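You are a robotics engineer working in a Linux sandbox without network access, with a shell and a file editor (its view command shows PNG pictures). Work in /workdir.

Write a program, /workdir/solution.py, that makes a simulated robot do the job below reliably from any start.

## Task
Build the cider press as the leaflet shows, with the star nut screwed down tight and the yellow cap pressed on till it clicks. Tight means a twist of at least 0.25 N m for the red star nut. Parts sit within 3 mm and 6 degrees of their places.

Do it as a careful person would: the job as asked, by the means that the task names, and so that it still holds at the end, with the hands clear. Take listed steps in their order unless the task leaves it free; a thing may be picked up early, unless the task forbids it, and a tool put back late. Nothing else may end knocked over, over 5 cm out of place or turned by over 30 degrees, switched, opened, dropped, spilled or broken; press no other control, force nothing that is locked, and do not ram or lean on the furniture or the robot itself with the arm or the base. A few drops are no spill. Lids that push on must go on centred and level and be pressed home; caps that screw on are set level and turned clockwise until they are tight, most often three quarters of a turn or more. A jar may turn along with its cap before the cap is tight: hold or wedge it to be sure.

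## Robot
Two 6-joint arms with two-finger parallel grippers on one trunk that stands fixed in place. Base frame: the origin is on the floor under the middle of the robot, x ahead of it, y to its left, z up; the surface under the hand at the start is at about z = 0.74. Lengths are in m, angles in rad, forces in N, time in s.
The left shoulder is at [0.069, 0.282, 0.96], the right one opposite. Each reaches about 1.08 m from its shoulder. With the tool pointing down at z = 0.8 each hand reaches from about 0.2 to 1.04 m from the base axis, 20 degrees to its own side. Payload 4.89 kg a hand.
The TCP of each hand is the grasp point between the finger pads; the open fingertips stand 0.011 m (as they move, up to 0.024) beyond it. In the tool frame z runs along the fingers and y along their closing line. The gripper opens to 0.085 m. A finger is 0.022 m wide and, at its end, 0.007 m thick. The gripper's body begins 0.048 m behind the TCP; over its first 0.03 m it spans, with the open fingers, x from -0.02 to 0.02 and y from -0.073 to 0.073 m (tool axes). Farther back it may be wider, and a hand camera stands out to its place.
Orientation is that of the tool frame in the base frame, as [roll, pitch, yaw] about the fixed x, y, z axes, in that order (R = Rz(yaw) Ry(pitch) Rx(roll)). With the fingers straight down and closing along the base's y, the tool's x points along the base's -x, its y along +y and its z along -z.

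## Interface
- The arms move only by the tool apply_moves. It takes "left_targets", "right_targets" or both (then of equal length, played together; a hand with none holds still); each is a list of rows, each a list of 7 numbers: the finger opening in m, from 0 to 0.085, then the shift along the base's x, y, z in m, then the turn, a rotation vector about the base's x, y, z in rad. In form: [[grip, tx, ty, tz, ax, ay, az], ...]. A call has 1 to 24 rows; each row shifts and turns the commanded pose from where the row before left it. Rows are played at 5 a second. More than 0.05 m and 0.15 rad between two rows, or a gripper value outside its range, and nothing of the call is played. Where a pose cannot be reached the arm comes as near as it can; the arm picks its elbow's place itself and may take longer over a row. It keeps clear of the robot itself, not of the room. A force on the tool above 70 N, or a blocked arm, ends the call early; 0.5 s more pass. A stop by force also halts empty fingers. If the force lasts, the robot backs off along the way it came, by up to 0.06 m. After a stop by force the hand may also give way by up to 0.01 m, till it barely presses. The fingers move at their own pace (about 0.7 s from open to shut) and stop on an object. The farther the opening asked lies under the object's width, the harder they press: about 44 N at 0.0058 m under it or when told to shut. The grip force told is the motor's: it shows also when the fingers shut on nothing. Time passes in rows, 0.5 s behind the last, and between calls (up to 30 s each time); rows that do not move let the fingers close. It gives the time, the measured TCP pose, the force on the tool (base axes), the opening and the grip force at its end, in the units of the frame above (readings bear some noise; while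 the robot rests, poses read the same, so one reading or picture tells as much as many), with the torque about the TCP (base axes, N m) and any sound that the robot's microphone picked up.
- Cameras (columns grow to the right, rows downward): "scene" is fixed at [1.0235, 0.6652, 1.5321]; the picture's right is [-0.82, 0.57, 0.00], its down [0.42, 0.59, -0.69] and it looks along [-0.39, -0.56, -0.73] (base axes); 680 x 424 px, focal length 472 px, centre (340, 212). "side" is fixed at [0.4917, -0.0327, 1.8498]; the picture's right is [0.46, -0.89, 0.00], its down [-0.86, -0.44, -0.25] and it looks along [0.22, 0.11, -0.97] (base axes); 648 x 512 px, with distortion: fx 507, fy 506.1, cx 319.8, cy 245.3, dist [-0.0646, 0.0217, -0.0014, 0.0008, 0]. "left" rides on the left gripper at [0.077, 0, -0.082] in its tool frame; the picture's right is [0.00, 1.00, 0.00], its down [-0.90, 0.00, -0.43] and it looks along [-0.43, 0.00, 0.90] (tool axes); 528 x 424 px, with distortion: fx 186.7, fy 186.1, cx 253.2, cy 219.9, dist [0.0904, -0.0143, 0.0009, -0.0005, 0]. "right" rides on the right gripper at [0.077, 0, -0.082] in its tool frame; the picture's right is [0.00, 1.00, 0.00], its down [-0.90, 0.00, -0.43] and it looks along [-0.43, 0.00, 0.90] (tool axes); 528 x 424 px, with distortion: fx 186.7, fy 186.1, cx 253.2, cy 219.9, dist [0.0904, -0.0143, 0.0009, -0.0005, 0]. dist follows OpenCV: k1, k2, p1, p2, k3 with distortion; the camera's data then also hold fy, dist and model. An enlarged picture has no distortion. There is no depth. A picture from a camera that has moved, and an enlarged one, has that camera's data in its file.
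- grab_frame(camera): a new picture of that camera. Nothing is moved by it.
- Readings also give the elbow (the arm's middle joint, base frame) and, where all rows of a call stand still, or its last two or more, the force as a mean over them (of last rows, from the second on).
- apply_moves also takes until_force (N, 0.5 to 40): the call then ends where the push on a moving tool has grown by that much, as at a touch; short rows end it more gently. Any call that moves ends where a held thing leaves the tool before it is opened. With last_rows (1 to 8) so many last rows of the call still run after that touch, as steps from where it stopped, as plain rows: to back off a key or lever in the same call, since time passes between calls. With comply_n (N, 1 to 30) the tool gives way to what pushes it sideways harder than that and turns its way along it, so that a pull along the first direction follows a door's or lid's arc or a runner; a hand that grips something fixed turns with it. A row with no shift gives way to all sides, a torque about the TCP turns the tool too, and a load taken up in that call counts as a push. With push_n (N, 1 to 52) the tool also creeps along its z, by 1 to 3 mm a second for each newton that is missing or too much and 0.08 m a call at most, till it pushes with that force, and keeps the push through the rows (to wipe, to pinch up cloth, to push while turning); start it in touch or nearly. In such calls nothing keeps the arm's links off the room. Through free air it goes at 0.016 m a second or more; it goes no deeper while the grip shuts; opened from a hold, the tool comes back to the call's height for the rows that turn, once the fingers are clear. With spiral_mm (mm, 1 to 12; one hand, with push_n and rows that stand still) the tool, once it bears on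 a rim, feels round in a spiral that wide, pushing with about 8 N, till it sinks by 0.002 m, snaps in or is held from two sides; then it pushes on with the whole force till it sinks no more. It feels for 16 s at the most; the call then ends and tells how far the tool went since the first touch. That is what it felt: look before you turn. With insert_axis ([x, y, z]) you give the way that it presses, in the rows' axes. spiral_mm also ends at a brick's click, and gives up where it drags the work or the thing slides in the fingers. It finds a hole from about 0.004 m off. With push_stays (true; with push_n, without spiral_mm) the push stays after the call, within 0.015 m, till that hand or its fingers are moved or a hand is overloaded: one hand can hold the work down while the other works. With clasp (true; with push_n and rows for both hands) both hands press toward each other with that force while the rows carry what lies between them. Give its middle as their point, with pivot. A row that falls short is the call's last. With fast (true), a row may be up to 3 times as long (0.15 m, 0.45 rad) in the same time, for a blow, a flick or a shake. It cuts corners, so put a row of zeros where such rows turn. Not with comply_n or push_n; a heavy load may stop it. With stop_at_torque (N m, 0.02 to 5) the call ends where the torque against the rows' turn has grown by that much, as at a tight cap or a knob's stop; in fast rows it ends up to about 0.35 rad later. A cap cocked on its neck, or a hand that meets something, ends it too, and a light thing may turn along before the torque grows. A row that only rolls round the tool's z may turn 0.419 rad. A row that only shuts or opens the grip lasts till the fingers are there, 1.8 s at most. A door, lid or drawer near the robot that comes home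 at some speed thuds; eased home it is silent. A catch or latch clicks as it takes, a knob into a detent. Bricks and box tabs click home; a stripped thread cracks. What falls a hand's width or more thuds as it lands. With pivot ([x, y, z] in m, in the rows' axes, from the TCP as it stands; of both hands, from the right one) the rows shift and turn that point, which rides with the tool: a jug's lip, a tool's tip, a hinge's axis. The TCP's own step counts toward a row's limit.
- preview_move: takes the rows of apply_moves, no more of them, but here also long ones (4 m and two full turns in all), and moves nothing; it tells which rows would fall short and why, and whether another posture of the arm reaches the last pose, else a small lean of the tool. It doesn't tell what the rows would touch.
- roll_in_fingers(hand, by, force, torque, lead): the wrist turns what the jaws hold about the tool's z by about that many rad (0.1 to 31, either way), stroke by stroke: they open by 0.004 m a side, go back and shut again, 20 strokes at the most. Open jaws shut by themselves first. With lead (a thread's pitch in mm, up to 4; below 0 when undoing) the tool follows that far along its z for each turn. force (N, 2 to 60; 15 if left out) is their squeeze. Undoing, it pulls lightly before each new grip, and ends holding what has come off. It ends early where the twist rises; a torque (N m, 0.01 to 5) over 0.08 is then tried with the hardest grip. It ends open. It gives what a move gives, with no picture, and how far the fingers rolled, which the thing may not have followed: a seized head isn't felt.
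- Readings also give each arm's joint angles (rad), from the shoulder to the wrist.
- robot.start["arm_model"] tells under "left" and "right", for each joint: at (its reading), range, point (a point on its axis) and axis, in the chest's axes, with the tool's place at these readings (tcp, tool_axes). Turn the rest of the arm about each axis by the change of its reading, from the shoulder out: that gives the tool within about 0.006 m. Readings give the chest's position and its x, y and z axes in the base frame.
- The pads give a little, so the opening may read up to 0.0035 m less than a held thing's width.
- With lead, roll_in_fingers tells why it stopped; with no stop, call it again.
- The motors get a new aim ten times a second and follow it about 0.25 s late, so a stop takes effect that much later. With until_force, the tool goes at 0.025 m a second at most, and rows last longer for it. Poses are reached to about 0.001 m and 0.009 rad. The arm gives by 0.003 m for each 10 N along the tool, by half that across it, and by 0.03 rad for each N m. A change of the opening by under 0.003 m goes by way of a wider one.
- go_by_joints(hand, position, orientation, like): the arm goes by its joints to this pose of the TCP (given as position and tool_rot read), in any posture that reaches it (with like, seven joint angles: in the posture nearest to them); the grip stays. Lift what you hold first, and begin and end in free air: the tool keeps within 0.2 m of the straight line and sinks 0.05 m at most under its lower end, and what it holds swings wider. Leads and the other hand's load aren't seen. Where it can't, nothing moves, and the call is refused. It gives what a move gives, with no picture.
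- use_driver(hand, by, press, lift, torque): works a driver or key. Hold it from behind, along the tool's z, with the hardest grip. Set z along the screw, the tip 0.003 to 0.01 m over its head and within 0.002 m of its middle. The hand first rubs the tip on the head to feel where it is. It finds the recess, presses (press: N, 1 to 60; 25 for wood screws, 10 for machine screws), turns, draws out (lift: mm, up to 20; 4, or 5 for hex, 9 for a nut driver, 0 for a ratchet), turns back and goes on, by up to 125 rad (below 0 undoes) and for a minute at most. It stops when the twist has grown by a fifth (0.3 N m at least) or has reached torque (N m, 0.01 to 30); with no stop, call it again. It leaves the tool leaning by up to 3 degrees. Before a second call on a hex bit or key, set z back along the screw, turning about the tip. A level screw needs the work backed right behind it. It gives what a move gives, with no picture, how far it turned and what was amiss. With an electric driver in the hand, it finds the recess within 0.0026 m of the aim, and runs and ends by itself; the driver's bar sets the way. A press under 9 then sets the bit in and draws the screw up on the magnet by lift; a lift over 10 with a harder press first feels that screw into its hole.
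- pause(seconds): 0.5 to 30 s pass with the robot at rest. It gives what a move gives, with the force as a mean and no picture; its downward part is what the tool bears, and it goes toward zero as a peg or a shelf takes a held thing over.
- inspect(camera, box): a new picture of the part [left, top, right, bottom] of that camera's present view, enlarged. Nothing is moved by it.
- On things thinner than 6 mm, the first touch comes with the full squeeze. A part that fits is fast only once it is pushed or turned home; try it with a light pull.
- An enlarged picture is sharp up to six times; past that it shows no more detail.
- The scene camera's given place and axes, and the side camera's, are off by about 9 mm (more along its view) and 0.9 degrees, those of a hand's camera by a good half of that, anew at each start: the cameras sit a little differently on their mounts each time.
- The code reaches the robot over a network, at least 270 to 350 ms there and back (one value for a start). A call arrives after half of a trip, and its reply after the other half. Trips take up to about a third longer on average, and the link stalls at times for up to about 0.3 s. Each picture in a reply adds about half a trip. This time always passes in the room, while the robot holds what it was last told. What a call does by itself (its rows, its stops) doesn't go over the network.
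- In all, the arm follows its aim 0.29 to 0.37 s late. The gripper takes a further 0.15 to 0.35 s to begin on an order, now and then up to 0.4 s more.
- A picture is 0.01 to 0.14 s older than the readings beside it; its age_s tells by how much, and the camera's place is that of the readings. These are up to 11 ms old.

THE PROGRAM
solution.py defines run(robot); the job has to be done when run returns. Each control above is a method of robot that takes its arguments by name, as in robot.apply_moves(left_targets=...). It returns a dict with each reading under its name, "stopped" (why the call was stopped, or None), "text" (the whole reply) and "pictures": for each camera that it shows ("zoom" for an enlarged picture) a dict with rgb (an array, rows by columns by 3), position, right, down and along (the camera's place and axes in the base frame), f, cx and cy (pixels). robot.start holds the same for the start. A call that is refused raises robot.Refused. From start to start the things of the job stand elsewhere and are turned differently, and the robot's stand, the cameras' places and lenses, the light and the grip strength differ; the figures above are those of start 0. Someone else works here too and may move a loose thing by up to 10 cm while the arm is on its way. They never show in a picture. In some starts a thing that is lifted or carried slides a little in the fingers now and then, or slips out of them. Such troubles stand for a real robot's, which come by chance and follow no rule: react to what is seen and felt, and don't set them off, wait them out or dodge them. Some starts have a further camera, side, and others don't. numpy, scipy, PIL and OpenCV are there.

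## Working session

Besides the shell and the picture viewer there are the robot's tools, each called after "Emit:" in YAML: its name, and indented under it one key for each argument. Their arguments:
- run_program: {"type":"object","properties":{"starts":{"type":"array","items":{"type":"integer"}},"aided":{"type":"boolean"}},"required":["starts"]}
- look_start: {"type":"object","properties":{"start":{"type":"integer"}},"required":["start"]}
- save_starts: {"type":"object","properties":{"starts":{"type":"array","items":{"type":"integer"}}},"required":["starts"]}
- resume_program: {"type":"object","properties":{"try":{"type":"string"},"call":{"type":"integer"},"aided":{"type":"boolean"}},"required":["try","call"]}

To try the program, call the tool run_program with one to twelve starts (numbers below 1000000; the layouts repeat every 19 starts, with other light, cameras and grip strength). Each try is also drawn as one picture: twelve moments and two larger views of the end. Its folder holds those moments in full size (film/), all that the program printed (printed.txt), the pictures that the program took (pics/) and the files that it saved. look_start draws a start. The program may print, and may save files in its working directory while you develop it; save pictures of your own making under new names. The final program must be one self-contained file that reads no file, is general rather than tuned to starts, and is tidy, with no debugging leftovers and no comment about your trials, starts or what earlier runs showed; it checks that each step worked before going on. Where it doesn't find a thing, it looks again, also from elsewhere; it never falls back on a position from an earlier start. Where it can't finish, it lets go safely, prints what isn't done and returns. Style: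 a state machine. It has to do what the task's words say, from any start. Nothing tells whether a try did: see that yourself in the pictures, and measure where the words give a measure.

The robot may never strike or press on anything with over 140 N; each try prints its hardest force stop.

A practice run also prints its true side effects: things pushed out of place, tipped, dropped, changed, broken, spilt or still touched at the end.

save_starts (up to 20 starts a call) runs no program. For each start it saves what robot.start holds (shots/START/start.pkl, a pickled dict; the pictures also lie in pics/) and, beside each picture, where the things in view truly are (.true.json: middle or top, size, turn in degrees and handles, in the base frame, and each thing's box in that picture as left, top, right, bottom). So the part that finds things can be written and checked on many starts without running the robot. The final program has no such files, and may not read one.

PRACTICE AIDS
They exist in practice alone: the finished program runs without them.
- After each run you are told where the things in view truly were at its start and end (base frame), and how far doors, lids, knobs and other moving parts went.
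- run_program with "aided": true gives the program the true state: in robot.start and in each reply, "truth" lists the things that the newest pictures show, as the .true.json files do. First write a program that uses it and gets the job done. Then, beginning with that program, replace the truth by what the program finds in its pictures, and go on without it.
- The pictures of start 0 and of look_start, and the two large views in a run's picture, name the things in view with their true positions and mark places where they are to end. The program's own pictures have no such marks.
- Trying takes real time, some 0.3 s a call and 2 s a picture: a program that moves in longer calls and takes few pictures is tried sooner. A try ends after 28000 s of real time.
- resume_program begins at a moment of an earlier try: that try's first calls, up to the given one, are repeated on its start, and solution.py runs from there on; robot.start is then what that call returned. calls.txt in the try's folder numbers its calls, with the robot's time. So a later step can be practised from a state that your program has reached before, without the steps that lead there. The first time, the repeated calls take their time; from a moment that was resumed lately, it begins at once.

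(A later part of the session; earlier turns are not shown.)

```bash
cd /workdir; cat src/a_shapes.py
```

```text
"""Builds the cider press of the leaflet with two arms and their hand cameras.

A state machine (class Job) surveys the table, calibrates the cameras on the pan
and then takes each step of the leaflet through find, pick, place, fasten and
check. Things are located by fitting their shapes to the edges in the pictures.
Poses are 4x4 matrices in the base frame; lengths are in m and angles in rad.
"""
import itertools
from collections import namedtuple
from functools import lru_cache

import cv2
import numpy as np
from numpy.linalg import inv, norm
from scipy import ndimage
from scipy.optimize import least_squares
from scipy.spatial.transform import Rotation

DEG = np.pi / 180
TABLE = 0.74


# ---------------------------------------------------------------- poses

def pose_of(position=(0, 0, 0), turn=(0, 0, 0)):
    pose = np.eye(4)
    pose[:3, :3] = cv2.Rodrigues(np.array(turn, float))[0]
    pose[:3, 3] = position
    return pose


def shift(x=0.0, y=0.0, z=0.0):
    return pose_of((x, y, z))


def spin(x=0.0, y=0.0, z=0.0):
    return pose_of(turn=(x, y, z))


def turn_of(pose):
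    return Rotation.from_matrix(pose[:3, :3]).as_rotvec()


def twist_of(pose):
    return np.r_[pose[:3, 3], turn_of(pose)]


def gap(start, end):
    """Shift and turn, in base axes, that lead from one pose to another."""
    return np.r_[end[:3, 3] - start[:3, 3], turn_of(end @ inv(start))]


def carry(pose, points):
    return points @ pose[:3, :3].T + pose[:3, 3]


def unit(vectors):
    return vectors / (norm(vectors, axis=-1, keepdims=True) + 1e-12)


def dot(a, b):
    return (a * b).sum(-1)


def yaw_of(pose):
    return np.arctan2(pose[1, 0] - pose[0, 1], pose[0, 0] + pose[1, 1])


def lean_of(pose):
    return np.arccos(np.clip(pose[2, 2], -1, 1))


def wrap(angle, period=2 * np.pi):
    return (angle + period / 2) % period - period / 2


# ---------------------------------------------------------------- shapes

def polygon(apothem, sides):
    angles = (np.arange(sides) + 0.5) * 2 * np.pi / sides
    return np.c_[np.cos(angles), np.sin(angles)] * apothem / np.cos(np.pi / sides)


def circle(radius):
    return polygon(radius, 64 if radius > 0.04 else 32)


def rectangle(half_x, half_y):
    return np.array([(half_x, half_y), (-half_x, half_y), (-half_x, -half_y), (half_x, -half_y)])


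class Prism:
    """A convex piece between two level outlines, or a hole of that shape."""

    def __init__(self, outline, low, high, top=None, at=np.eye(4), chamfer=0.0,
                 hole=False, dark=False, tint=None):
        self.hole, self.dark, self.chamfer, self.tint = hole or dark, dark, chamfer, tint
        count = len(outline)
        self.low = carry(at, np.c_[outline, np.full(count, low)])
        self.high = carry(at, np.c_[outline if top is None else top, np.full(count, high)])
        self.up = at[:3, 2]
        walls = unit(np.cross(np.roll(self.low, -1, 0) - self.low, self.high - self.low))
        self.walls = walls * np.sign(dot(walls, self.low - self.low.mean(0)))[:, None]

    def planes(self):
        normals = np.r_[self.walls, [self.up, -self.up]]
        return np.c_[normals, dot(normals, np.r_[self.low, self.high[:1], self.low[:1]])]

    def edges(self, spacing):
        """Rows of point, direction, the normals of both faces, and sharpness."""
        walls = -self.walls if self.hole else self.walls
        rows = []
        for k in range(len(walls)):
            lines = [(self.high[k - 1], self.high[k], self.up, walls[k - 1], True)]
            if not self.hole:
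                lines += [(self.low[k - 1], self.low[k], -self.up, walls[k - 1], True),
                          (self.low[k], self.high[k], walls[k], walls[k - 1], len(walls) == 4)]
            for start, end, face, other, sharp in lines:
                count = int(norm(end - start) / spacing) + 1
                along = unit(end - start)
                rows += [(*(start + (end - start) * (i + 0.5) / count), *along, *face, *other, sharp)
                         for i in range(count)]
        return np.array(rows)


def within(prisms, rows):
    inside = np.zeros(len(rows), bool)
    for planes in (prism.planes() for prism in prisms):
        inside |= (rows[:, :3] @ planes[:, :3].T < planes[:, 3] + 1e-5).all(1)
    return inside


class Body:
    """A rigid thing: its edges as a camera sees them and its convex solids."""

    def __init__(self, tint, shapes, solids=None, gaps=(), spacing=0.004):
        self.tint, self.shapes, edges = tint, shapes, []
        for shape in shapes:
            rows = shape.edges(spacing)
            covers = [other for other in shapes if not (other is shape or other.hole or shape.hole)]
            buried = within(covers, rows) & ~within([other for other in shapes if other.hole], rows)
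            edges.append(rows[~buried & ~within(gaps, rows)])
        counts = [len(rows) for rows in edges]
        self.points, self.along, self.face, self.other, sharp = np.hsplit(np.vstack(edges), [3, 6, 9, 12])
        self.sharp = sharp[:, 0] > 0
        self.chamfer = np.repeat([shape.chamfer for shape in shapes], counts) * self.sharp
        self.dark = np.repeat([shape.dark for shape in shapes], counts)
        self.tints = np.repeat([shape.tint or tint for shape in shapes], counts)
        solids = solids or [shape for shape in shapes if not shape.hole]
        planes = [solid.planes() for solid in solids]
        self.planes = np.vstack(planes)
        self.firsts = np.cumsum([0] + [len(rows) for rows in planes[:-1]])
        self.solid_tints = np.array([solid.tint or tint for solid in solids])
        self.hull = np.vstack([solid.edges(0.006)[:, :3] for solid in solids])
        self.bound()

    def bound(self):
        self.lower, self.upper = self.hull.min(0), self.hull.max(0)
        self.middle = (self.lower + self.upper) / 2
        self.radius = norm(self.hull - self.middle, axis=1).max()

    def distance(self, points, limit):
        """Least distance of the points from the solids, looked at up to the limit."""
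        near = points[((points > self.lower - limit) & (points < self.upper + limit)).all(1)]
        if not len(near):
            return limit
        heights = near @ self.planes[:, :3].T - self.planes[:, 3]
        return min(limit, np.maximum.reduceat(heights, self.firsts, 1).min())

    def crossings(self, points, rays):
        """Where each line enters each solid, in ray lengths; infinite for a miss."""
        slopes = rays @ self.planes[:, :3].T + 1e-12
        lengths = (self.planes[:, 3] - points @ self.planes[:, :3].T) / slopes
        enter = np.maximum.reduceat(np.where(slopes < 0, lengths, -np.inf), self.firsts, 1)
        leave = np.minimum.reduceat(np.where(slopes > 0, lengths, np.inf), self.firsts, 1)
        return np.where(enter < leave, (enter + leave) / 2, np.inf)


class Group(Body):
    """Things that are fitted as one, in the axes of the given pose."""

    def __init__(self, origin, things):
        parts = [(body, inv(origin) @ pose) for body, pose in things]
        for name in ("points", "hull"):
            setattr(self, name, np.vstack([carry(pose, getattr(body, name)) for body, pose in parts]))
        for name in ("along", "face", "other"):
            setattr(self, name, np.vstack([getattr(body, name) @ pose[:3, :3].T for body, pose in parts]))
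        for name in ("sharp", "chamfer", "dark", "tints", "solid_tints"):
            setattr(self, name, np.concatenate([getattr(body, name) for body, _ in parts]))
        self.planes = np.vstack([(body.planes * (1, 1, 1, -1)) @ inv(pose) * (1, 1, 1, -1) for body, pose in parts])
        starts = np.cumsum([0] + [len(body.planes) for body, _ in parts])
        self.firsts = np.concatenate([body.firsts + start for (body, _), start in zip(parts, starts)])
        self.bound()


class Thing:
    """A body and where it is; the pose is None as long as that is not known."""

    def __init__(self, body, pose=None):
        self.body, self.pose = body, pose

    def __iter__(self):
        return iter((self.body, self.pose))

    def outline(self, margin=0.0):
        points = self.body.hull + margin * unit(self.body.hull - self.body.middle)
        return carry(self.pose, points)


def clearance(body, pose, scene, limit=0.02):
    """Least distance between a body and the things of a scene, up to the limit."""
    middle = carry(pose, body.middle)
    for thing, place in scene:
        if norm(carry(place, thing.middle) - middle) < body.radius + thing.radius + limit:
            relative = inv(place) @ pose
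            limit = min(thing.distance(carry(relative, body.hull), max(limit, 0)),
                        body.distance(carry(inv(relative), thing.hull), max(limit, 0)), limit)
    return limit


def around(count, radius=0.0, first=0.0):
    return [spin(z=first + k * 2 * np.pi / count) @ shift(radius) for k in range(count)]


def wall(inner, outer, low, high, sides):
    """A ring, as convex pieces."""
    slope = np.tan(np.pi / sides)
    piece = np.array([(outer, outer * slope), (inner, inner * slope),
                      (inner, -inner * slope), (outer, -outer * slope)])
    return [Prism(piece, low, high, at=at) for at in around(sides)]


def rod(radius, low, high, **more):
    return Prism(circle(radius), low, high, **more)


def box(half_x, half_y, low, high, **more):
    return Prism(rectangle(half_x, half_y), low, high, **more)


# ---------------------------------------------------------------- the kit

FLOOR, BOSS_TOP, SHOULDER, SPINDLE_TOP = 0.045, 0.051, 0.192, 0.216
SPOUT = shift(y=-0.1038)
SLOTS = around(10, 0.0615)
RACK_SLOTS = [shift(0.044 * i, 0.054 * j, 0.006) for j in (-0.5, 0.5) for i in range(-2, 3)]


def make_pan():
    spindle = [rod(0.0068, BOSS_TOP, SHOULDER, tint="steel"),
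               rod(0.0068, SHOULDER, 0.197, top=circle(0.0045), chamfer=0.0015, tint="steel"),
               rod(0.0045, 0.197, SPINDLE_TOP, chamfer=0.0012, tint="steel")]
    boss = Prism(polygon(0.0495, 10), FLOOR, BOSS_TOP, chamfer=0.0025)
    shapes = [rod(0.093, 0.049, 0.055), rod(0.0887, FLOOR, 0.055, hole=True),
              Prism(polygon(0.047, 10), BOSS_TOP - 0.0001, BOSS_TOP),
              rod(0.0201, 0.040, 0.055, at=SPOUT), rod(0.0163, FLOOR, 0.055, at=SPOUT, hole=True)]
    legs = [box(0.012, 0.007, 0.0, 0.040, at=at) for at in around(3, 0.088, 90 * DEG)]
    solids = [rod(0.0925, 0.040, FLOOR), boss, rod(0.0195, 0.040, 0.055, at=SPOUT)]
    return Body("red", shapes + spindle, solids + wall(0.0887, 0.0922, FLOOR, 0.055, 24) + legs + spindle,
                gaps=[box(0.019, 0.008, 0.0, 0.06, at=shift(y=-0.089))])


def make_hoop():
    lugs = [box(0.011, 0.008, 0.001, 0.0155, at=at, chamfer=0.0008) for at in around(2, 0.085)]
    return Body("iron", [rod(0.074, 0.0, 0.016), rod(0.0566, 0.013, 0.016, hole=True)] + lugs,
                wall(0.0566, 0.0734, 0.013, 0.016, 24) + wall(0.070, 0.0734, 0.0, 0.013, 24) + lugs)


PAN = make_pan()
HOOP = make_hoop()
FOOT = Body("iron", [Prism(polygon(0.072, 10), 0.0, 0.016), Prism(polygon(0.050, 10), 0.0, 0.016, hole=True)]
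            + [box(0.0058, 0.0148, 0.0, 0.016, at=at, dark=True) for at in SLOTS],
            wall(0.050, 0.072, 0.0, 0.016, 10), spacing=0.006)
STAVE = Body("wood", [box(0.0055, 0.0145, 0.0, 0.100, chamfer=0.0012)], spacing=0.003)
RACK = Body("wood", [box(0.1121, 0.0552, 0.0, 0.018)], spacing=0.006)
PLATE = Body("wood", [rod(0.054, 0.0, 0.012, chamfer=0.0008), rod(0.017, 0.012, 0.089, chamfer=0.0008),
                      rod(0.0076, 0.0, 0.089, dark=True)])
BLOCK = Body("wood", [box(0.048, 0.018, 0.0, 0.022, chamfer=0.0007), rod(0.0077, 0.0, 0.022, dark=True)],
             spacing=0.003)
THRUST = Body("brass", [rod(0.017, 0.0, 0.010, chamfer=0.0008), rod(0.0075, 0.0, 0.009, hole=True)])
NUT = Body("red", [rod(0.016, 0.0, 0.022, chamfer=0.0007), rod(0.0072, 0.0, 0.022, dark=True)]
           + [box(0.012, 0.005, 0.010, 0.0215, at=at, chamfer=0.0022) for at in around(4, 0.026)], spacing=0.002)
STRAINER = Body("steel", [rod(0.0095, 0.0, 0.010, chamfer=0.002), rod(0.014, 0.010, 0.012),
                          rod(0.006, 0.012, 0.030, chamfer=0.0015), rod(0.006, 0.030, 0.0335, top=circle(0.0048))], spacing=0.002)
CAP = Body("yellow", [rod(0.0098, 0.0, 0.014, chamfer=0.0015), rod(0.0098, 0.014, 0.018, top=circle(0.008))],
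           spacing=0.002)
LEAFLET = Body("paper", [Prism(rectangle(0.17, 0.235) + (0.16, 0), 0.0, 0.30,
                               top=rectangle(0.01, 0.235) + (0.16, 0))], spacing=0.02)


# ---------------------------------------------------------------- the gripper

OPEN = 0.085
CAMERA = shift(0.077, 0, -0.082) @ spin(y=-np.arcsin(0.4303)) @ spin(z=90 * DEG)
DOWN = spin(y=np.pi)


def fingertip(width):
    """How far the fingertips stand beyond the TCP."""
    return np.sqrt(0.0571 ** 2 - (0.0376 - (OPEN - width) / 2) ** 2) - 0.032


@lru_cache(None)
def gripper_of(millimetres):
    width = millimetres / 1000
    side, tip = width / 2, fingertip(width)
    knuckle = np.array([np.interp(width, (0.011, 0.03, OPEN), values)
                        for values in ((0.059, 0.061, 0.062), (-0.066, -0.071, -0.087))])

    def link(start, end, thickness):
        along = unit(np.subtract(end, start)) * thickness / 2
        across = np.array([-along[1], along[0]])
        return [start - along / 2 + across, start - along / 2 - across, end + along - across, end + along + across]

    profiles = [
        (0.011, [(side, tip), (side + 0.007, tip), (side + 0.007, tip - 0.037), (side, tip - 0.037)]),
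        (0.011, [(side + 0.007, tip - 0.002), (side + 0.0135, tip - 0.007),
                 (side + 0.0135, tip - 0.037), (side + 0.007, tip - 0.037)]),
        (0.0145, rectangle(0.013, 0.009) + (side + 0.013, tip - 0.046)),
        (0.0195, link((side + 0.0078, tip - 0.043), (0.0127, -0.076), 0.011)),
        (0.0175, link((side + 0.026, tip - 0.049), knuckle, 0.014)),
        (0.0175, link(knuckle, (0.03, -0.095), 0.014))]
    sideways = spin(z=90 * DEG) @ spin(x=90 * DEG)
    pieces = [Prism(np.array(profile), -half, half, at=flip @ sideways)
              for half, profile in profiles for flip in around(2)]
    pieces += [box(0.013, 0.02, -0.102, -0.048), Prism(polygon(0.039, 12), -0.2, -0.102),
               box(0.03, 0.036, -0.102, -0.08), Prism(polygon(0.055, 12), -0.30, -0.185),
               box(0.013, 0.017, -0.121, -0.084, at=shift(-0.042)),
               box(0.0185, 0.014, -0.117, -0.083, at=shift(0.0825)),
               box(0.025, 0.01, -0.14, -0.112, at=shift(0.06))]
    return Body("iron", pieces, spacing=0.05), Body("iron", pieces[:12], spacing=0.05)


def gripper(width):
    return gripper_of(round(width * 1000))[0]


def fingers(width):
    return gripper_of(round(width * 1000))[1]
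```

```bash
cd /workdir; cat src/b_vision.py
```

```text
# ---------------------------------------------------------------- fitting shapes to pictures

COLOURS = {name: np.log(np.add(rgb, 10.0)) for name, rgb in dict(
    table=(115, 118, 122), iron=(58, 59, 62), steel=(165, 168, 172), paper=(215, 215, 215),
    red=(175, 50, 50), wood=(190, 145, 95), brass=(190, 158, 50), yellow=(235, 210, 60)).items()}
GREY = np.full(3, 1 / 3)
TRIALS = np.r_[np.zeros((1, 6)), np.random.default_rng(0).normal(size=(1500, 6))]

Fit = namedtuple("Fit", "pose score seen information")
Edges = namedtuple("Edges", "points normals steps response weights")


@lru_cache(None)
def cue(inside, outside):
    """Weights of log colour that tell one tint from another, 1 for the usual contrast."""
    if inside == outside or "steel" in (inside, outside) or {inside, outside} == {"iron", "table"}:
        return np.zeros(3)
    contrast = COLOURS[inside] - COLOURS[outside]
    weights = contrast - 0.9 * contrast.mean()
    return weights / (weights @ contrast)


class View:
    """An enlarged picture of a hand camera, with the hand's pose at that moment."""

    def __init__(self, picture, lens, width):
        self.lens, self.width = lens, width
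        self.focal, self.centre = picture["f"], np.array([picture["cx"], picture["cy"]])
        self.tool = lens.reported(picture) @ inv(CAMERA)
        self.levels = {0: np.log(picture["rgb"].astype(np.float32) + 10)}
        self.size = np.array(picture["rgb"].shape[1::-1])

    @property
    def camera(self):
        return self.tool @ self.lens.mount

    def project(self, points):
        local = carry(inv(self.camera), points)
        return local[..., :2] / np.maximum(local[..., 2:], 1e-3) * self.focal + self.centre

    def shows(self, points, border=3):
        pixels = self.project(points)
        return ((pixels > border) & (pixels < self.size - 1 - border)).all(-1)

    def colours(self, points, blur=0):
        if blur not in self.levels:
            self.levels[blur] = cv2.GaussianBlur(self.levels[0], (0, 0), blur / 2)
        return self.sample(self.levels[blur], points)

    def sample(self, image, points):
        pixels = self.project(points).astype(np.float32)
        return cv2.remap(image, pixels, None, cv2.INTER_LINEAR, borderMode=cv2.BORDER_REPLICATE)

    def visible_edges(self, body, pose, scene):
        """Points on the edges in view, their directions and outward normals, cues and weights."""
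        eye = self.camera[:3, 3]
        sight = unit(carry(inv(pose), eye) - body.points)
        front, side = dot(body.face, sight), dot(body.other, sight)
        outline = (front > 0) != (side > 0)
        crease = (front > 0) & (side > 0) & body.sharp & (body.chamfer < 0.0014)
        keep = np.flatnonzero((outline | crease) & self.shows(carry(pose, body.points)))
        outline, face, other, sight = outline[keep], body.face[keep], body.other[keep], sight[keep]
        normals = unit(np.cross(body.along[keep], sight))
        normals *= np.sign(dot(normals, np.where(outline[:, None], face + other, other)))[:, None]
        inset = body.chamfer[keep] * np.minimum(dot(normals, face), dot(normals, other))
        points = body.points[keep] - (normals * (inset * outline)[:, None]
                                      + (face + other) * (body.chamfer[keep] * ~outline / 2)[:, None])
        probes = carry(pose, body.points[keep] + 0.0007 * np.where(outline[:, None], normals, face + other))
        hidden = np.zeros(len(keep), bool)
        behind, depth = np.full(len(keep), "table", "U6"), np.full(len(keep), -np.inf)
        for side in (-0.002, 0.0025):
            rays = (carry(pose, points + side * normals) - eye) @ self.tool[:3, :3]
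            hidden |= np.isfinite(fingers(self.width).crossings(self.lens.mount[None, :3, 3], rays)).any(1)
        for thing, place in [(body, pose), *scene]:
            rays = unit(probes - eye)
            if not len(keep) or norm(np.cross(rays, carry(place, thing.middle) - eye), axis=1).min() > thing.radius:
                continue
            lengths = thing.crossings(carry(inv(place), probes), (eye - probes) @ place[:3, :3])
            hidden |= ((lengths > 0) & (lengths < 1)).any(1)
            lengths[lengths > 0] = -np.inf
            nearer = lengths.max(1) > depth
            behind[nearer] = thing.solid_tints[lengths.argmax(1)][nearer]
            depth = np.maximum(depth, lengths.max(1))
        tints = body.tints[keep]
        cues = np.array([cue(*pair) for pair in zip(tints, np.where(outline, behind, tints))]).reshape(-1, 3)
        cues[body.dark[keep] & ~cues.any(1)] = 1.6 * GREY
        cues[body.dark[keep] & (behind == "table")] = 1.6 * GREY
        weights = np.where(cues.any(1), 1.0, np.where(outline, 0.6, 0.35))
        turn = pose[:3, :3].T
        return [values[~hidden] for values in
                (carry(pose, points), body.along[keep] @ turn, normals @ turn, cues, weights)]

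    def measure(self, body, pose, scene, span):
        """How much the picture looks like each edge of the body, along the edge's normal."""
        points, along, normals, cues, weights = self.visible_edges(body, pose, scene)
        if not len(points):
            return None
        pixel = carry(inv(self.camera), points)[:, 2] / self.focal
        steps = np.maximum(span / 12, 0.7 * pixel)
        offsets = (np.arange(-15, 16) * steps[:, None])[..., None] * normals[:, None]
        blur = int(min(8, np.median(steps / pixel)))
        profile = sum(self.colours((points + along * steps[:, None] * tap)[:, None] + offsets, blur)
                      for tap in (-2.5, 0, 2.5)) / 3
        fall = -5 * ndimage.gaussian_filter1d(profile, 1.1, axis=1, order=1, mode="nearest")
        response = np.where(cues.any(1)[:, None], dot(fall, cues[:, None]), 2.2 * np.abs(fall @ GREY))
        return Edges(points, normals, steps, np.maximum(response, 0), weights)


def fit(views, body, pose, freedom, span, scene=(), frame=None):
    """Moves a body till its edges lie on those of the pictures.

    freedom gives the expected shifts and turns about the axes of frame (the base's
    axes at the body if left out), span how far off the edges may be at first.
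    """
    frame = pose_of(pose[:3, 3]) if frame is None else frame
    sigma = np.r_[np.maximum(freedom, 1e-7), 0.00012]
    start, twist, fine = inv(frame) @ pose, np.zeros(7), 0
    while fine < 3:
        pivot = frame @ pose_of(twist[:3])
        pose = pivot @ pose_of(turn=twist[3:6]) @ start
        found = [edges for edges in (view.measure(body, pose, scene, span) for view in views) if edges]
        if sum(len(edges.points) for edges in found) < 8:
            return Fit(pose, 0.0, 0, np.zeros((6, 6)))
        points, normals, steps, response, weights = map(np.concatenate, zip(*found))
        normals = normals @ pivot[:3, :3]
        slopes = np.c_[normals, np.cross(carry(inv(pivot), points), normals), weights > 0.5]
        rows = np.arange(len(points))
        if span > 0.0012:
            twist[:6] += search(slopes[:, :6], steps, response, weights, twist[:6], sigma[:6], span)
            span /= 2
            continue
        fine += 1
        inner = response[:, 1:-1]
        peaks = np.tanh(2 * inner) * (inner >= response[:, :-2]) * (inner > response[:, 2:])
        best = 1 + (peaks * np.exp(-0.5 * (np.arange(-14, 15) * fine / 9) ** 2)).argmax(1)
        before, peak, after = (response[rows, best + k] for k in (-1, 0, 1))
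        offsets = (best - 15 + np.clip((after - before) / (4 * peak - 2 * before - 2 * after + 1e-9), -0.5, 0.5)) * steps
        noise = np.hypot(0.00015, 0.6 * steps)
        trust = weights * np.tanh(2 * peak) ** 2 * min(1, 60 * len(found) / weights.sum()) / noise ** 2
        change = np.r_[np.zeros(6), twist[6]]
        for _ in range(5):
            robust = trust / (1 + ((offsets - slopes @ change) / noise) ** 2)
            information = slopes.T @ (slopes * robust[:, None])
            change = np.linalg.solve(information + np.diag(sigma ** -2),
                                     slopes.T @ (robust * offsets) - np.r_[twist[:6], 0] / sigma ** 2)
        twist = np.r_[twist[:6] + change[:6], change[6]]
    agreement = np.tanh(3 * peak) * np.exp(-0.125 * ((offsets - slopes @ change) / noise) ** 2)
    information = information[:6, :6] - np.outer(information[:6, 6], information[6, :6]) / (
        information[6, 6] + sigma[6] ** -2)
    return Fit(frame @ pose_of(twist[:3], twist[3:6]) @ start,
               np.average(agreement, weights=weights ** 2), len(points), information)


def search(slopes, steps, response, weights, twist, sigma, span):
    """The change of pose, of many tried, that puts the most edges on a response."""
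    chosen = slice(None, None, len(steps) // 300 + 1)
    slopes, steps, weights = slopes[chosen], steps[chosen], weights[chosen]
    reward = ndimage.gaussian_filter1d(np.tanh(2 * response[chosen]), 0.8, axis=1)
    reward = (reward - reward.mean(1, keepdims=True)) * (weights / weights.sum())[:, None]
    reward[:, [0, -1]] = 0
    spread = np.linalg.cholesky(inv(slopes.T @ slopes / len(steps) / (0.3 * span) ** 2 + np.diag(sigma ** -2)))
    best = np.zeros(6)
    for scale, count in ((1, None), (0.35, 500), (0.15, 300)):
        trials = best + scale * TRIALS[:count] @ spread.T
        columns = np.clip(np.rint(trials @ slopes.T / steps).astype(int) + 15, 0, 30)
        scores = reward[np.arange(len(steps)), columns].sum(1) - 0.004 * dot((twist + trials) / sigma, (twist + trials) / sigma)
        best = trials[scores.argmax()]
    return best


def lying(offset, turn=0.0, height=0.0):
    """The freedom of a thing that rests on a level surface."""
    return np.array([offset, offset, height, 0, 0, turn])


class Lens:
    """Where a hand's camera sits on its tool."""

    def __init__(self):
        self.mount = CAMERA

    @staticmethod
    def reported(picture):
        axes = np.column_stack([picture[name] for name in ("right", "down", "along")])
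        return pose_of(picture["position"], Rotation.from_matrix(axes).as_rotvec())


def calibrate(views, pan, scene):
    """Finds the mount of a camera, and the pan's pose as its arm measures it, from views of the pan."""
    lens, usual = views[0].lens, np.r_[0.005, 0.005, 0.008, [0.7 * DEG] * 3]
    for span in (0.012, 0.003, 0.002):
        freedom = np.r_[[span] * 3, span * 2, span * 2, span * 8]
        fits = [(view, fit([view], PAN, pan, freedom, span, scene)) for view in views]
        sights = [(view, inv(view.camera) @ found.pose, inv(view.camera) @ pose_of(found.pose[:3, 3]),
                   np.linalg.cholesky(found.information + 1e-6 * np.eye(6)).T)
                  for view, found in fits if found.score > 0.3]
        first = twist_of(inv(CAMERA) @ lens.mount)

        def adopt(values):
            twist = first + values[6:]
            lens.mount = CAMERA @ pose_of(twist[:3], twist[3:])
            return pose_of(values[:3]) @ pan @ spin(*values[3:6])

        def misfit(values):
            place = adopt(values)
            errors = [root @ twist_of(inv(view.camera @ frame) @ place @ inv(view.camera @ seen) @ view.camera @ frame)
                      for view, seen, frame, root in sights]
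            return np.concatenate([*errors, [(place[2, 3] - TABLE) / 0.002], place[:2, 2] / 0.002,
                                   (first + values[6:]) / usual])

        pan = adopt(least_squares(misfit, np.zeros(12), x_scale=0.01, loss="soft_l1", f_scale=3).x)
    return pan, min(fit([view], PAN, pan, lying(0), 0, scene).score for view in views)
```

```bash
cd /workdir; cat src/c_detect.py src/d_arm.py
```

```text
# ---------------------------------------------------------------- finding things on the table

CELL = 0.003
CHROMA = np.array([[1, -1, 0] / np.sqrt(2), [1, 1, -2] / np.sqrt(6)]).T


def roughness(colours):
    grey = colours.mean(2)
    return cv2.blur(np.abs(cv2.GaussianBlur(grey, (0, 0), 0.7) - cv2.GaussianBlur(grey, (0, 0), 2)), (5, 5))


def likeness(colours, rough, tint):
    """How much each spot of a picture looks like the tint, from 0 to 1."""
    chroma, grey = colours @ CHROMA, colours.mean(2)
    plain = np.exp(-(norm(chroma, axis=2) / 0.35) ** 4)
    if tint == "steel":
        return np.tanh(rough / 0.025) * plain
    if tint == "iron":
        near = cv2.medianBlur((grey * 40).astype(np.uint8), 41) / 40
        return np.clip((near - grey + 0.1) / 0.6, 0, 1) * plain
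    usual = COLOURS[tint] @ CHROMA
    hue = np.arccos(np.clip(unit(chroma) @ unit(usual), -1, 1))
    return np.clip((norm(chroma, axis=2) / norm(usual) - 0.15) / 0.4, 0, 1) * np.exp(-(hue / (30 * DEG)) ** 4)


def slopes_of(image):
    """The gradient of an image, as complex numbers."""
    across, down = (cv2.Sobel(np.float32(image), -1, *order, scale=0.25) for order in ((1, 0), (0, 1)))
    return across + 1j * down


def correlate(image, kernel):
    return sum(cv2.filter2D(np.float32(part(image)), -1, np.float32(part(kernel)))
               for part in (np.real, np.imag)[:1 + np.iscomplexobj(image)])


class Plan:
    """The views drawn from above, as a level at the given height would look."""

    def __init__(self, views, height, corner=(0.2, -0.76), size=(0.92, 1.52)):
        self.views, self.corner = views, np.array(corner)
        x, y = np.meshgrid(*(low + np.arange(0, length, CELL) for low, length in zip(corner, size)))
        self.points = np.dstack([x, y, np.full(x.shape, TABLE + height)])
        self.colours, self.rough = np.zeros(x.shape + (3,), np.float32), np.zeros(x.shape, np.float32)
        steepest = np.zeros(x.shape)
        for view in views:
            steep = unit(view.camera[:3, 3] - self.points)[..., 2] * view.shows(self.points)
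            better = steep > steepest
            self.colours[better] = view.colours(self.points, 2)[better]
            self.rough[better] = view.sample(roughness(view.levels[0]), self.points)[better]
            steepest = np.maximum(steep, steepest)
        self.known = ndimage.binary_erosion(steepest > 0, iterations=2)
        self.slopes = slopes_of(self.colours.mean(2)) * self.known

    def covered(self, things):
        """The cells on which the things stand."""
        mask = np.zeros(self.known.shape, np.uint8)
        for body, pose in things:
            mask |= footprint(body, shift(*-self.corner) @ pose, mask.shape)
        return mask > 0

    def peaks(self, scores, turns, apart):
        """The best matches among score maps for several turns, from the best one down."""
        best = np.max(scores, 0)
        while True:
            cell = np.unravel_index(best.argmax(), best.shape)
            turn = turns[np.argmax([score[cell] for score in scores])]
            yield best[cell], shift(*self.points[cell][:2], TABLE) @ spin(z=turn)
            best[norm(self.points - self.points[cell], axis=2) < apart] = -1

    def seeds(self, body, turns, taken, band=0.01):
        """The poses at which the colour and the outline of the body's footprint match best."""
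        free = self.known & ~self.covered(taken)
        colour = np.where(free, likeness(self.colours, self.rough, body.tint), 0.25)
        lines = free * np.tanh(abs(self.slopes) / 0.1) * np.exp(2j * np.angle(self.slopes))
        half = int((norm(body.hull[:, :2], axis=1).max() + band) / CELL) + 2
        scores = []
        for turn in turns:
            inside = footprint(body, shift(half * CELL, half * CELL) @ spin(z=turn), (2 * half + 1,) * 2)
            depth = (ndimage.distance_transform_edt(inside) - ndimage.distance_transform_edt(1 - inside)) * CELL
            inner = np.where(depth > band, 0.3, 1.0) * inside
            outer = (depth < -1.1 * CELL) * (depth > -band - CELL)
            rim = slopes_of(inside)
            scores.append(correlate(colour, inner / inner.sum() - outer / outer.sum())
                          + correlate(lines, abs(rim) * np.exp(2j * np.angle(rim)) / abs(rim).sum()))
        return self.peaks(scores, turns, 0.015)

    def detect(self, body, turns, scene):
        """The best place for a body that stands on the table and is not yet in the scene."""
        period = 2 * np.pi / (turns or 1)
        angles = np.linspace(0, period, int(period * min(20, body.radius / 0.005)) if turns else 1, endpoint=False)
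        best = Fit(None, 0.0, 0, None)
        for match, pose in itertools.islice(self.seeds(body, angles, scene), 5):
            view = max(self.views, key=lambda view: view.shows(carry(pose, body.hull)).mean()
                       - norm(view.camera[:2, 3] - pose[:2, 3]))
            span = 0.02 if body.tint == "iron" else 0.008
            found = fit([view], body, pose, lying(span / 2, 0.06 * bool(turns), 0.002), span, scene)
            score = found.score * min(1, 0.4 + match * 0.75, found.seen / 30)
            if score > best.score:
                best = found._replace(score=score, pose=shift(*found.pose[:2, 3], TABLE) @ spin(z=yaw_of(found.pose)))
        return best

    def leaflet(self):
        """The leaflet's pose, from its lower edge: a long step up to bright paper with drawings on it."""
        grey = self.colours.mean(2)
        paper = self.known * np.clip((grey - np.median(grey[self.known])) / 0.3, 0, 1)
        drawn = np.tanh(cv2.blur(self.rough, (15, 15)) / 0.025) * cv2.dilate(paper, np.ones((9, 9)))
        steps = np.tanh(abs(self.slopes) / 0.15) * np.exp(1j * np.angle(self.slopes))
        grid = np.mgrid[-80:81, -80:81][::-1] * CELL
        turns, scores = np.arange(-0.6, 0.6, 0.015), []
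        for turn in turns:
            ahead, aside = np.tensordot(spin(z=-turn)[:2, :2], grid, 1)
            edge, face = ((abs(aside) < 0.21) & (low < ahead) & (ahead < high) for low, high in ((-CELL, CELL), (0, 0.08)))
            scores.append(correlate(steps, edge * np.exp(1j * turn) / edge.sum()) * correlate(drawn, face / face.sum()))
        return next(self.peaks(scores, turns, 0))


def footprint(body, pose, shape):
    mask = np.zeros(shape, np.uint8)
    for piece in sorted(body.shapes, key=lambda piece: piece.hole):
        if not piece.hole or (body.tint == "iron") != piece.dark:
            corners = carry(pose, np.r_[piece.low, piece.high])[:, :2] / CELL
            cv2.fillConvexPoly(mask, cv2.convexHull(np.rint(corners * 16).astype(np.int32)),
                               int(not piece.hole), shift=4)
    return mask


# ---------------------------------------------------------------- arms

UPPER_ARM, FOREARM, WRIST_SIDE, WRIST_AHEAD, HAND = 0.425, 0.392, 0.134, 0.1, 0.242
ROW_SHIFT, ROW_TURN, MAX_ROWS, MAX_ROLL = 0.045, 0.135, 24, 2.8
FURNITURE = [(Body("table", [box(0.5, 1.0, -0.1, -0.002)], spacing=1), shift(0.7, 0, TABLE)),
             (Body("iron", [box(0.15, 0.56, 0.0, 0.3)], spacing=1), shift(0.03, 0, 0.75))]


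class Trouble(Exception):
    """Something did not go as planned; the state machine decides what follows."""


class Dropped(Trouble):
    """The held thing is no longer between the fingers."""


def eased(length):
    """Fractions of a way of so many rows, with a gentle start and end."""
    count = int(np.ceil(length + min(1.2, length)))
    ranks = np.arange(count) + 0.5
    speeds = np.minimum(1, np.minimum(ranks, count - ranks) / 1.25)
    return np.cumsum(speeds) / speeds.sum()


def rows_for(change):
    return max(norm(change[:3]) / ROW_SHIFT, norm(change[3:]) / ROW_TURN, 1e-6)


class Rig:
    """The robot and its newest readings."""

    def __init__(self, robot):
        self.robot, self.now = robot, dict(robot.start)
        self.arms = [Arm(self, "left", 1), Arm(self, "right", -1)]

    def play(self, moves, **options):
        """Plays each arm's rows together and tells why they ended early, if they did."""
        count = max(map(len, moves.values()))
        calls = -(-count // MAX_ROWS)
        for part in np.array_split(np.arange(count), calls):
            targets = {f"{arm.name}_targets": [[float(arm.grip), *map(float, rows[k] if k < len(rows) else np.zeros(6))]
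                                               for k in part] for arm, rows in moves.items()}
            self.now.update(self.robot.apply_moves(**targets, **options))
            for arm in moves:
                arm.check_load()
            if self.now["stopped"]:
                return self.now["stopped"]
        return None


class Arm:
    """One arm with its gripper and camera.

    Its joints are swing, shoulder, elbow and the tool's pitch, side lean and roll.
    """

    def __init__(self, rig, name, side):
        self.rig, self.name, self.side = rig, name, side
        self.base = np.array([0.06, 0.42 * side, 0.96])
        self.rest = shift(0.40, 0.68 * side, 1.16) @ spin(z=0.5 * side) @ DOWN
        self.optics = rig.now["pictures"][name]
        self.lens = Lens()
        self.grip = OPEN
        self.load, self.hold, self.held_width = None, None, None

    def reading(self, name):
        return np.array(self.rig.now[f"{self.name}_{name}"], float)

    @property
    def pose(self):
        return pose_of(self.reading("position"), Rotation.from_euler("xyz", self.reading("tool_rot")).as_rotvec())

    @property
    def width(self):
        return float(np.clip(self.reading("width"), 0, OPEN))

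    def heading(self, point):
        """The direction in which the arm reaches for a point."""
        reach = point[:2] - self.base[:2]
        return np.arctan2(reach[1], reach[0]) + self.side * np.arcsin(min(1, WRIST_SIDE / norm(reach)))

    def solve(self, pose, slack=0.0):
        """The joints for a tool pose, or None if it is out of reach."""
        wrist = pose[:3, 3] - HAND * pose[:3, 2]
        swing = self.heading(wrist)
        back = spin(z=-swing)[:3, :3]
        axes, (ahead, _, up) = back @ (pose @ DOWN)[:3, :3], back @ (wrist - self.base)
        pitch, lean, roll = np.arctan2(axes[0, 2], axes[2, 2]), -np.arcsin(axes[1, 2]), np.arctan2(*axes[1, :2])
        ahead, up = ahead - WRIST_AHEAD * np.cos(pitch), up + WRIST_AHEAD * np.sin(pitch)
        cosine = (ahead ** 2 + up ** 2 - UPPER_ARM ** 2 - FOREARM ** 2) / (2 * UPPER_ARM * FOREARM)
        elbow = np.arccos(np.clip(cosine, -1, 1))
        if not (0.25 - slack < elbow < 2.6 + slack and abs(roll) < MAX_ROLL + slack and abs(lean) < 1 + slack):
            return None
        shoulder = np.arctan2(ahead, up) - np.arctan2(FOREARM * np.sin(elbow), UPPER_ARM + FOREARM * np.cos(elbow))
        return np.array([swing, shoulder, elbow, pitch, lean, roll])

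    def frames(self, joints):
        """The tool's pose and points along the forearm and the wrist."""
        swing, shoulder, elbow, pitch, lean, roll = joints
        bend = UPPER_ARM * np.array([np.sin(shoulder), 0, np.cos(shoulder)])
        end = bend + FOREARM * np.array([np.sin(shoulder + elbow), 0, np.cos(shoulder + elbow)])
        across = end - (0, self.side * WRIST_SIDE, 0)
        wrist = across + WRIST_AHEAD * np.array([np.cos(pitch), 0, -np.sin(pitch)])
        base = pose_of(self.base, (0, 0, swing))
        tool = base @ pose_of(wrist, (0, pitch, 0)) @ spin(x=lean) @ spin(z=roll) @ DOWN @ shift(z=HAND)
        chain = [(bend + end) / 2, end, across, wrist]
        return tool, carry(base, np.vstack([np.linspace(a, b, 5) for a, b in zip(chain, chain[1:])]))

    def room(self, joints, scene, width, limit=0.02, loaded=False):
        """How far the arm, and its load if asked, stays from the things of a scene."""
        tool, bones = self.frames(joints)
        scene = [*scene, *FURNITURE]
        for thing, place in scene[:-1]:
            limit = min(limit, thing.distance(carry(inv(place), bones), 0.1) - 0.065)
        limit = clearance(gripper(width), tool, scene, limit)
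        return clearance(self.load, tool @ self.hold, scene, limit) if loaded and self.load else limit

    def reachable(self, pose):
        """The pose, drawn toward the arm's base as far as its reach requires."""
        inward = np.r_[unit(self.base[:2] - pose[:2, 3]), 0]
        for distance in np.arange(0, 0.4, 0.015):
            nearer = pose_of(inward * distance) @ pose
            if self.solve(nearer) is not None:
                return nearer
        return None

    def routes(self, start, goal):
        """Ways between two postures, from the straight one to ever higher and wider ones."""
        yield [start, goal]
        ends = [self.frames(joints)[0] for joints in (start, goal)]
        top = max(end[2, 3] for end in ends)
        for swerve in (0.0, 0.1, -0.1, 0.2, -0.2):
            for height in np.arange(top, max(top + 0.05, 1.26), 0.03):
                raised = [self.reachable(shift(z=height - end[2, 3]) @ end) for end in ends]
                if all(pose is not None for pose in raised):
                    first, last = (self.solve(pose) for pose in raised)
                    detour = [(first + last) / 2 + (swerve * self.side, 0, 0, 0, 0, 0)] if swerve else []
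                    yield [start, first, *detour, last, goal]

    def route(self, start, goal, scene):
        """The postures of a way that keeps clear of the scene."""
        width = self.width if self.load else max(self.width, self.grip)
        ends = [(self.frames(joints)[0][:3, 3], self.room(joints, scene, width, loaded=True))
                for joints in (start, goal)]
        best, least = None, -np.inf
        for corners in self.routes(start, goal):
            margin = 0.0
            samples = np.vstack([np.linspace(a, b, int(2.5 * self.length(a, b)) + 2)[1:]
                                 for a, b in zip(corners, corners[1:])])[:-1]
            for joints in samples[np.argsort(np.arange(len(samples)) % 5, kind="stable")]:
                place = self.frames(joints)[0][:3, 3]
                wanted = min(0.018, *(room - 0.004 + 0.3 * norm((place - end)[:2]) for end, room in ends))
                margin = min(margin, self.room(joints, scene, width, loaded=True) - wanted)
                if margin <= least:
                    break
            if margin > least:
                best, least = corners, margin
            if least >= 0:
                break
        if least < -0.012:
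            raise Trouble(f"the {self.name} arm finds no clear way")
        return best

    def length(self, start, goal):
        """How many rows a straight way between two postures takes."""
        poses = [self.frames(joints)[0] for joints in np.linspace(start, goal, 9)]
        return 8 * max(rows_for(gap(a, b)) for a, b in zip(poses, poses[1:]))

    def rows_to(self, pose, scene):
        start, goal = self.solve(self.pose, slack=0.5), self.solve(pose, slack=0.1)
        if start is None or goal is None:
            raise Trouble(f"a place is out of the {self.name} arm's reach")
        corners = self.route(start, goal, scene)
        poses = [self.pose] + [self.frames(a + (b - a) * part)[0] for a, b in zip(corners, corners[1:])
                               if norm(b - a) > 1e-4 for part in eased(self.length(a, b))]
        return [gap(a, b) for a, b in zip(poses, poses[1:])]

    def play(self, rows, **options):
        stop = self.rig.play({self: rows}, **options)
        if stop and not options:
            raise Trouble(f"the {self.name} arm was stopped: {stop}")
        return stop

    def travel(self, pose, scene):
        """Goes to a pose by a clear way and comes to rest there."""
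        self.play(self.rows_to(pose, scene) + [np.zeros(6)] * 2)
        if norm(gap(self.pose, pose)[:3]) > 0.012:
            raise Trouble(f"the {self.name} arm fell short of its aim")

    def glide(self, *poses, pace=1.0, rest=1):
        """Goes straight from pose to pose."""
        rows = []
        for start, end in zip((self.pose, *poses), poses):
            change = gap(start, end)
            rows += [change * part for part in np.diff(eased(rows_for(change) / pace), prepend=0)]
        self.play(rows + [np.zeros(6)] * rest)

    def feel_down(self, steps, force, aside=(0, 0)):
        """Sinks by these steps, the first of them slanted; true if a touch of that force ended it."""
        rows = np.outer(steps, (0, 0, -1, 0, 0, 0))
        rows[0, :2] = aside
        return bool(self.play(rows, until_force=force))

    def set_grip(self, width):
        self.grip = width
        self.play([np.zeros(6)])

    def take(self, body, hold):
        self.load, self.hold, self.held_width = body, hold, self.width

    def let_go(self, width):
        self.load = None
        self.set_grip(width)

    def check_load(self):
        if self.load and (self.width < self.held_width - 0.006 or "left the tool" in (self.rig.now["stopped"] or "")):
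            self.load = None
            raise Dropped(f"the {self.name} hand lost what it held")

    def picture(self, points):
        """An enlarged picture that shows these points."""
        local = carry(inv(self.pose @ self.lens.mount), points)
        rays = np.clip(local[:, :2] / np.maximum(local[:, 2:], 0.02), -1.2, 1.2)
        optics, size = self.optics, np.array(self.optics["rgb"].shape[1::-1])
        pixels = rays * (1 + optics["dist"][0] * dot(rays, rays))[:, None] * optics["f"] + (optics["cx"], optics["cy"])
        half = size / 2 * np.clip(((np.ptp(pixels, axis=0) + 8) / size).max(), 1 / 6, 0.8)
        middle = np.clip((pixels.min(0) + pixels.max(0)) / 2, half, size - half)
        reply = self.rig.robot.inspect(camera=self.name, box=[int(value) for value in (*middle - half, *middle + half)])
        self.rig.now.update(reply)
        return View(reply["pictures"]["zoom"], self.lens, self.width)

    def look_at(self, point, radius, height, scene, turn=0.0, lean=0.0):
        """Goes above a point and takes a picture of its surroundings."""
        for extra in (0.0, 0.04, 0.08, 0.13):
            pose = self.reachable(pose_of(point, (0, 0, self.heading(point))) @ spin(y=-lean) @ spin(z=turn)
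                                  @ shift(z=height + extra) @ DOWN)
            if pose is not None and self.room(self.solve(pose), scene, OPEN) >= 0.02:
                self.travel(pose, scene)
                return self.picture(point + np.c_[polygon(radius, 12), np.zeros(12)])
        raise Trouble(f"the {self.name} camera finds no place to look from")
```

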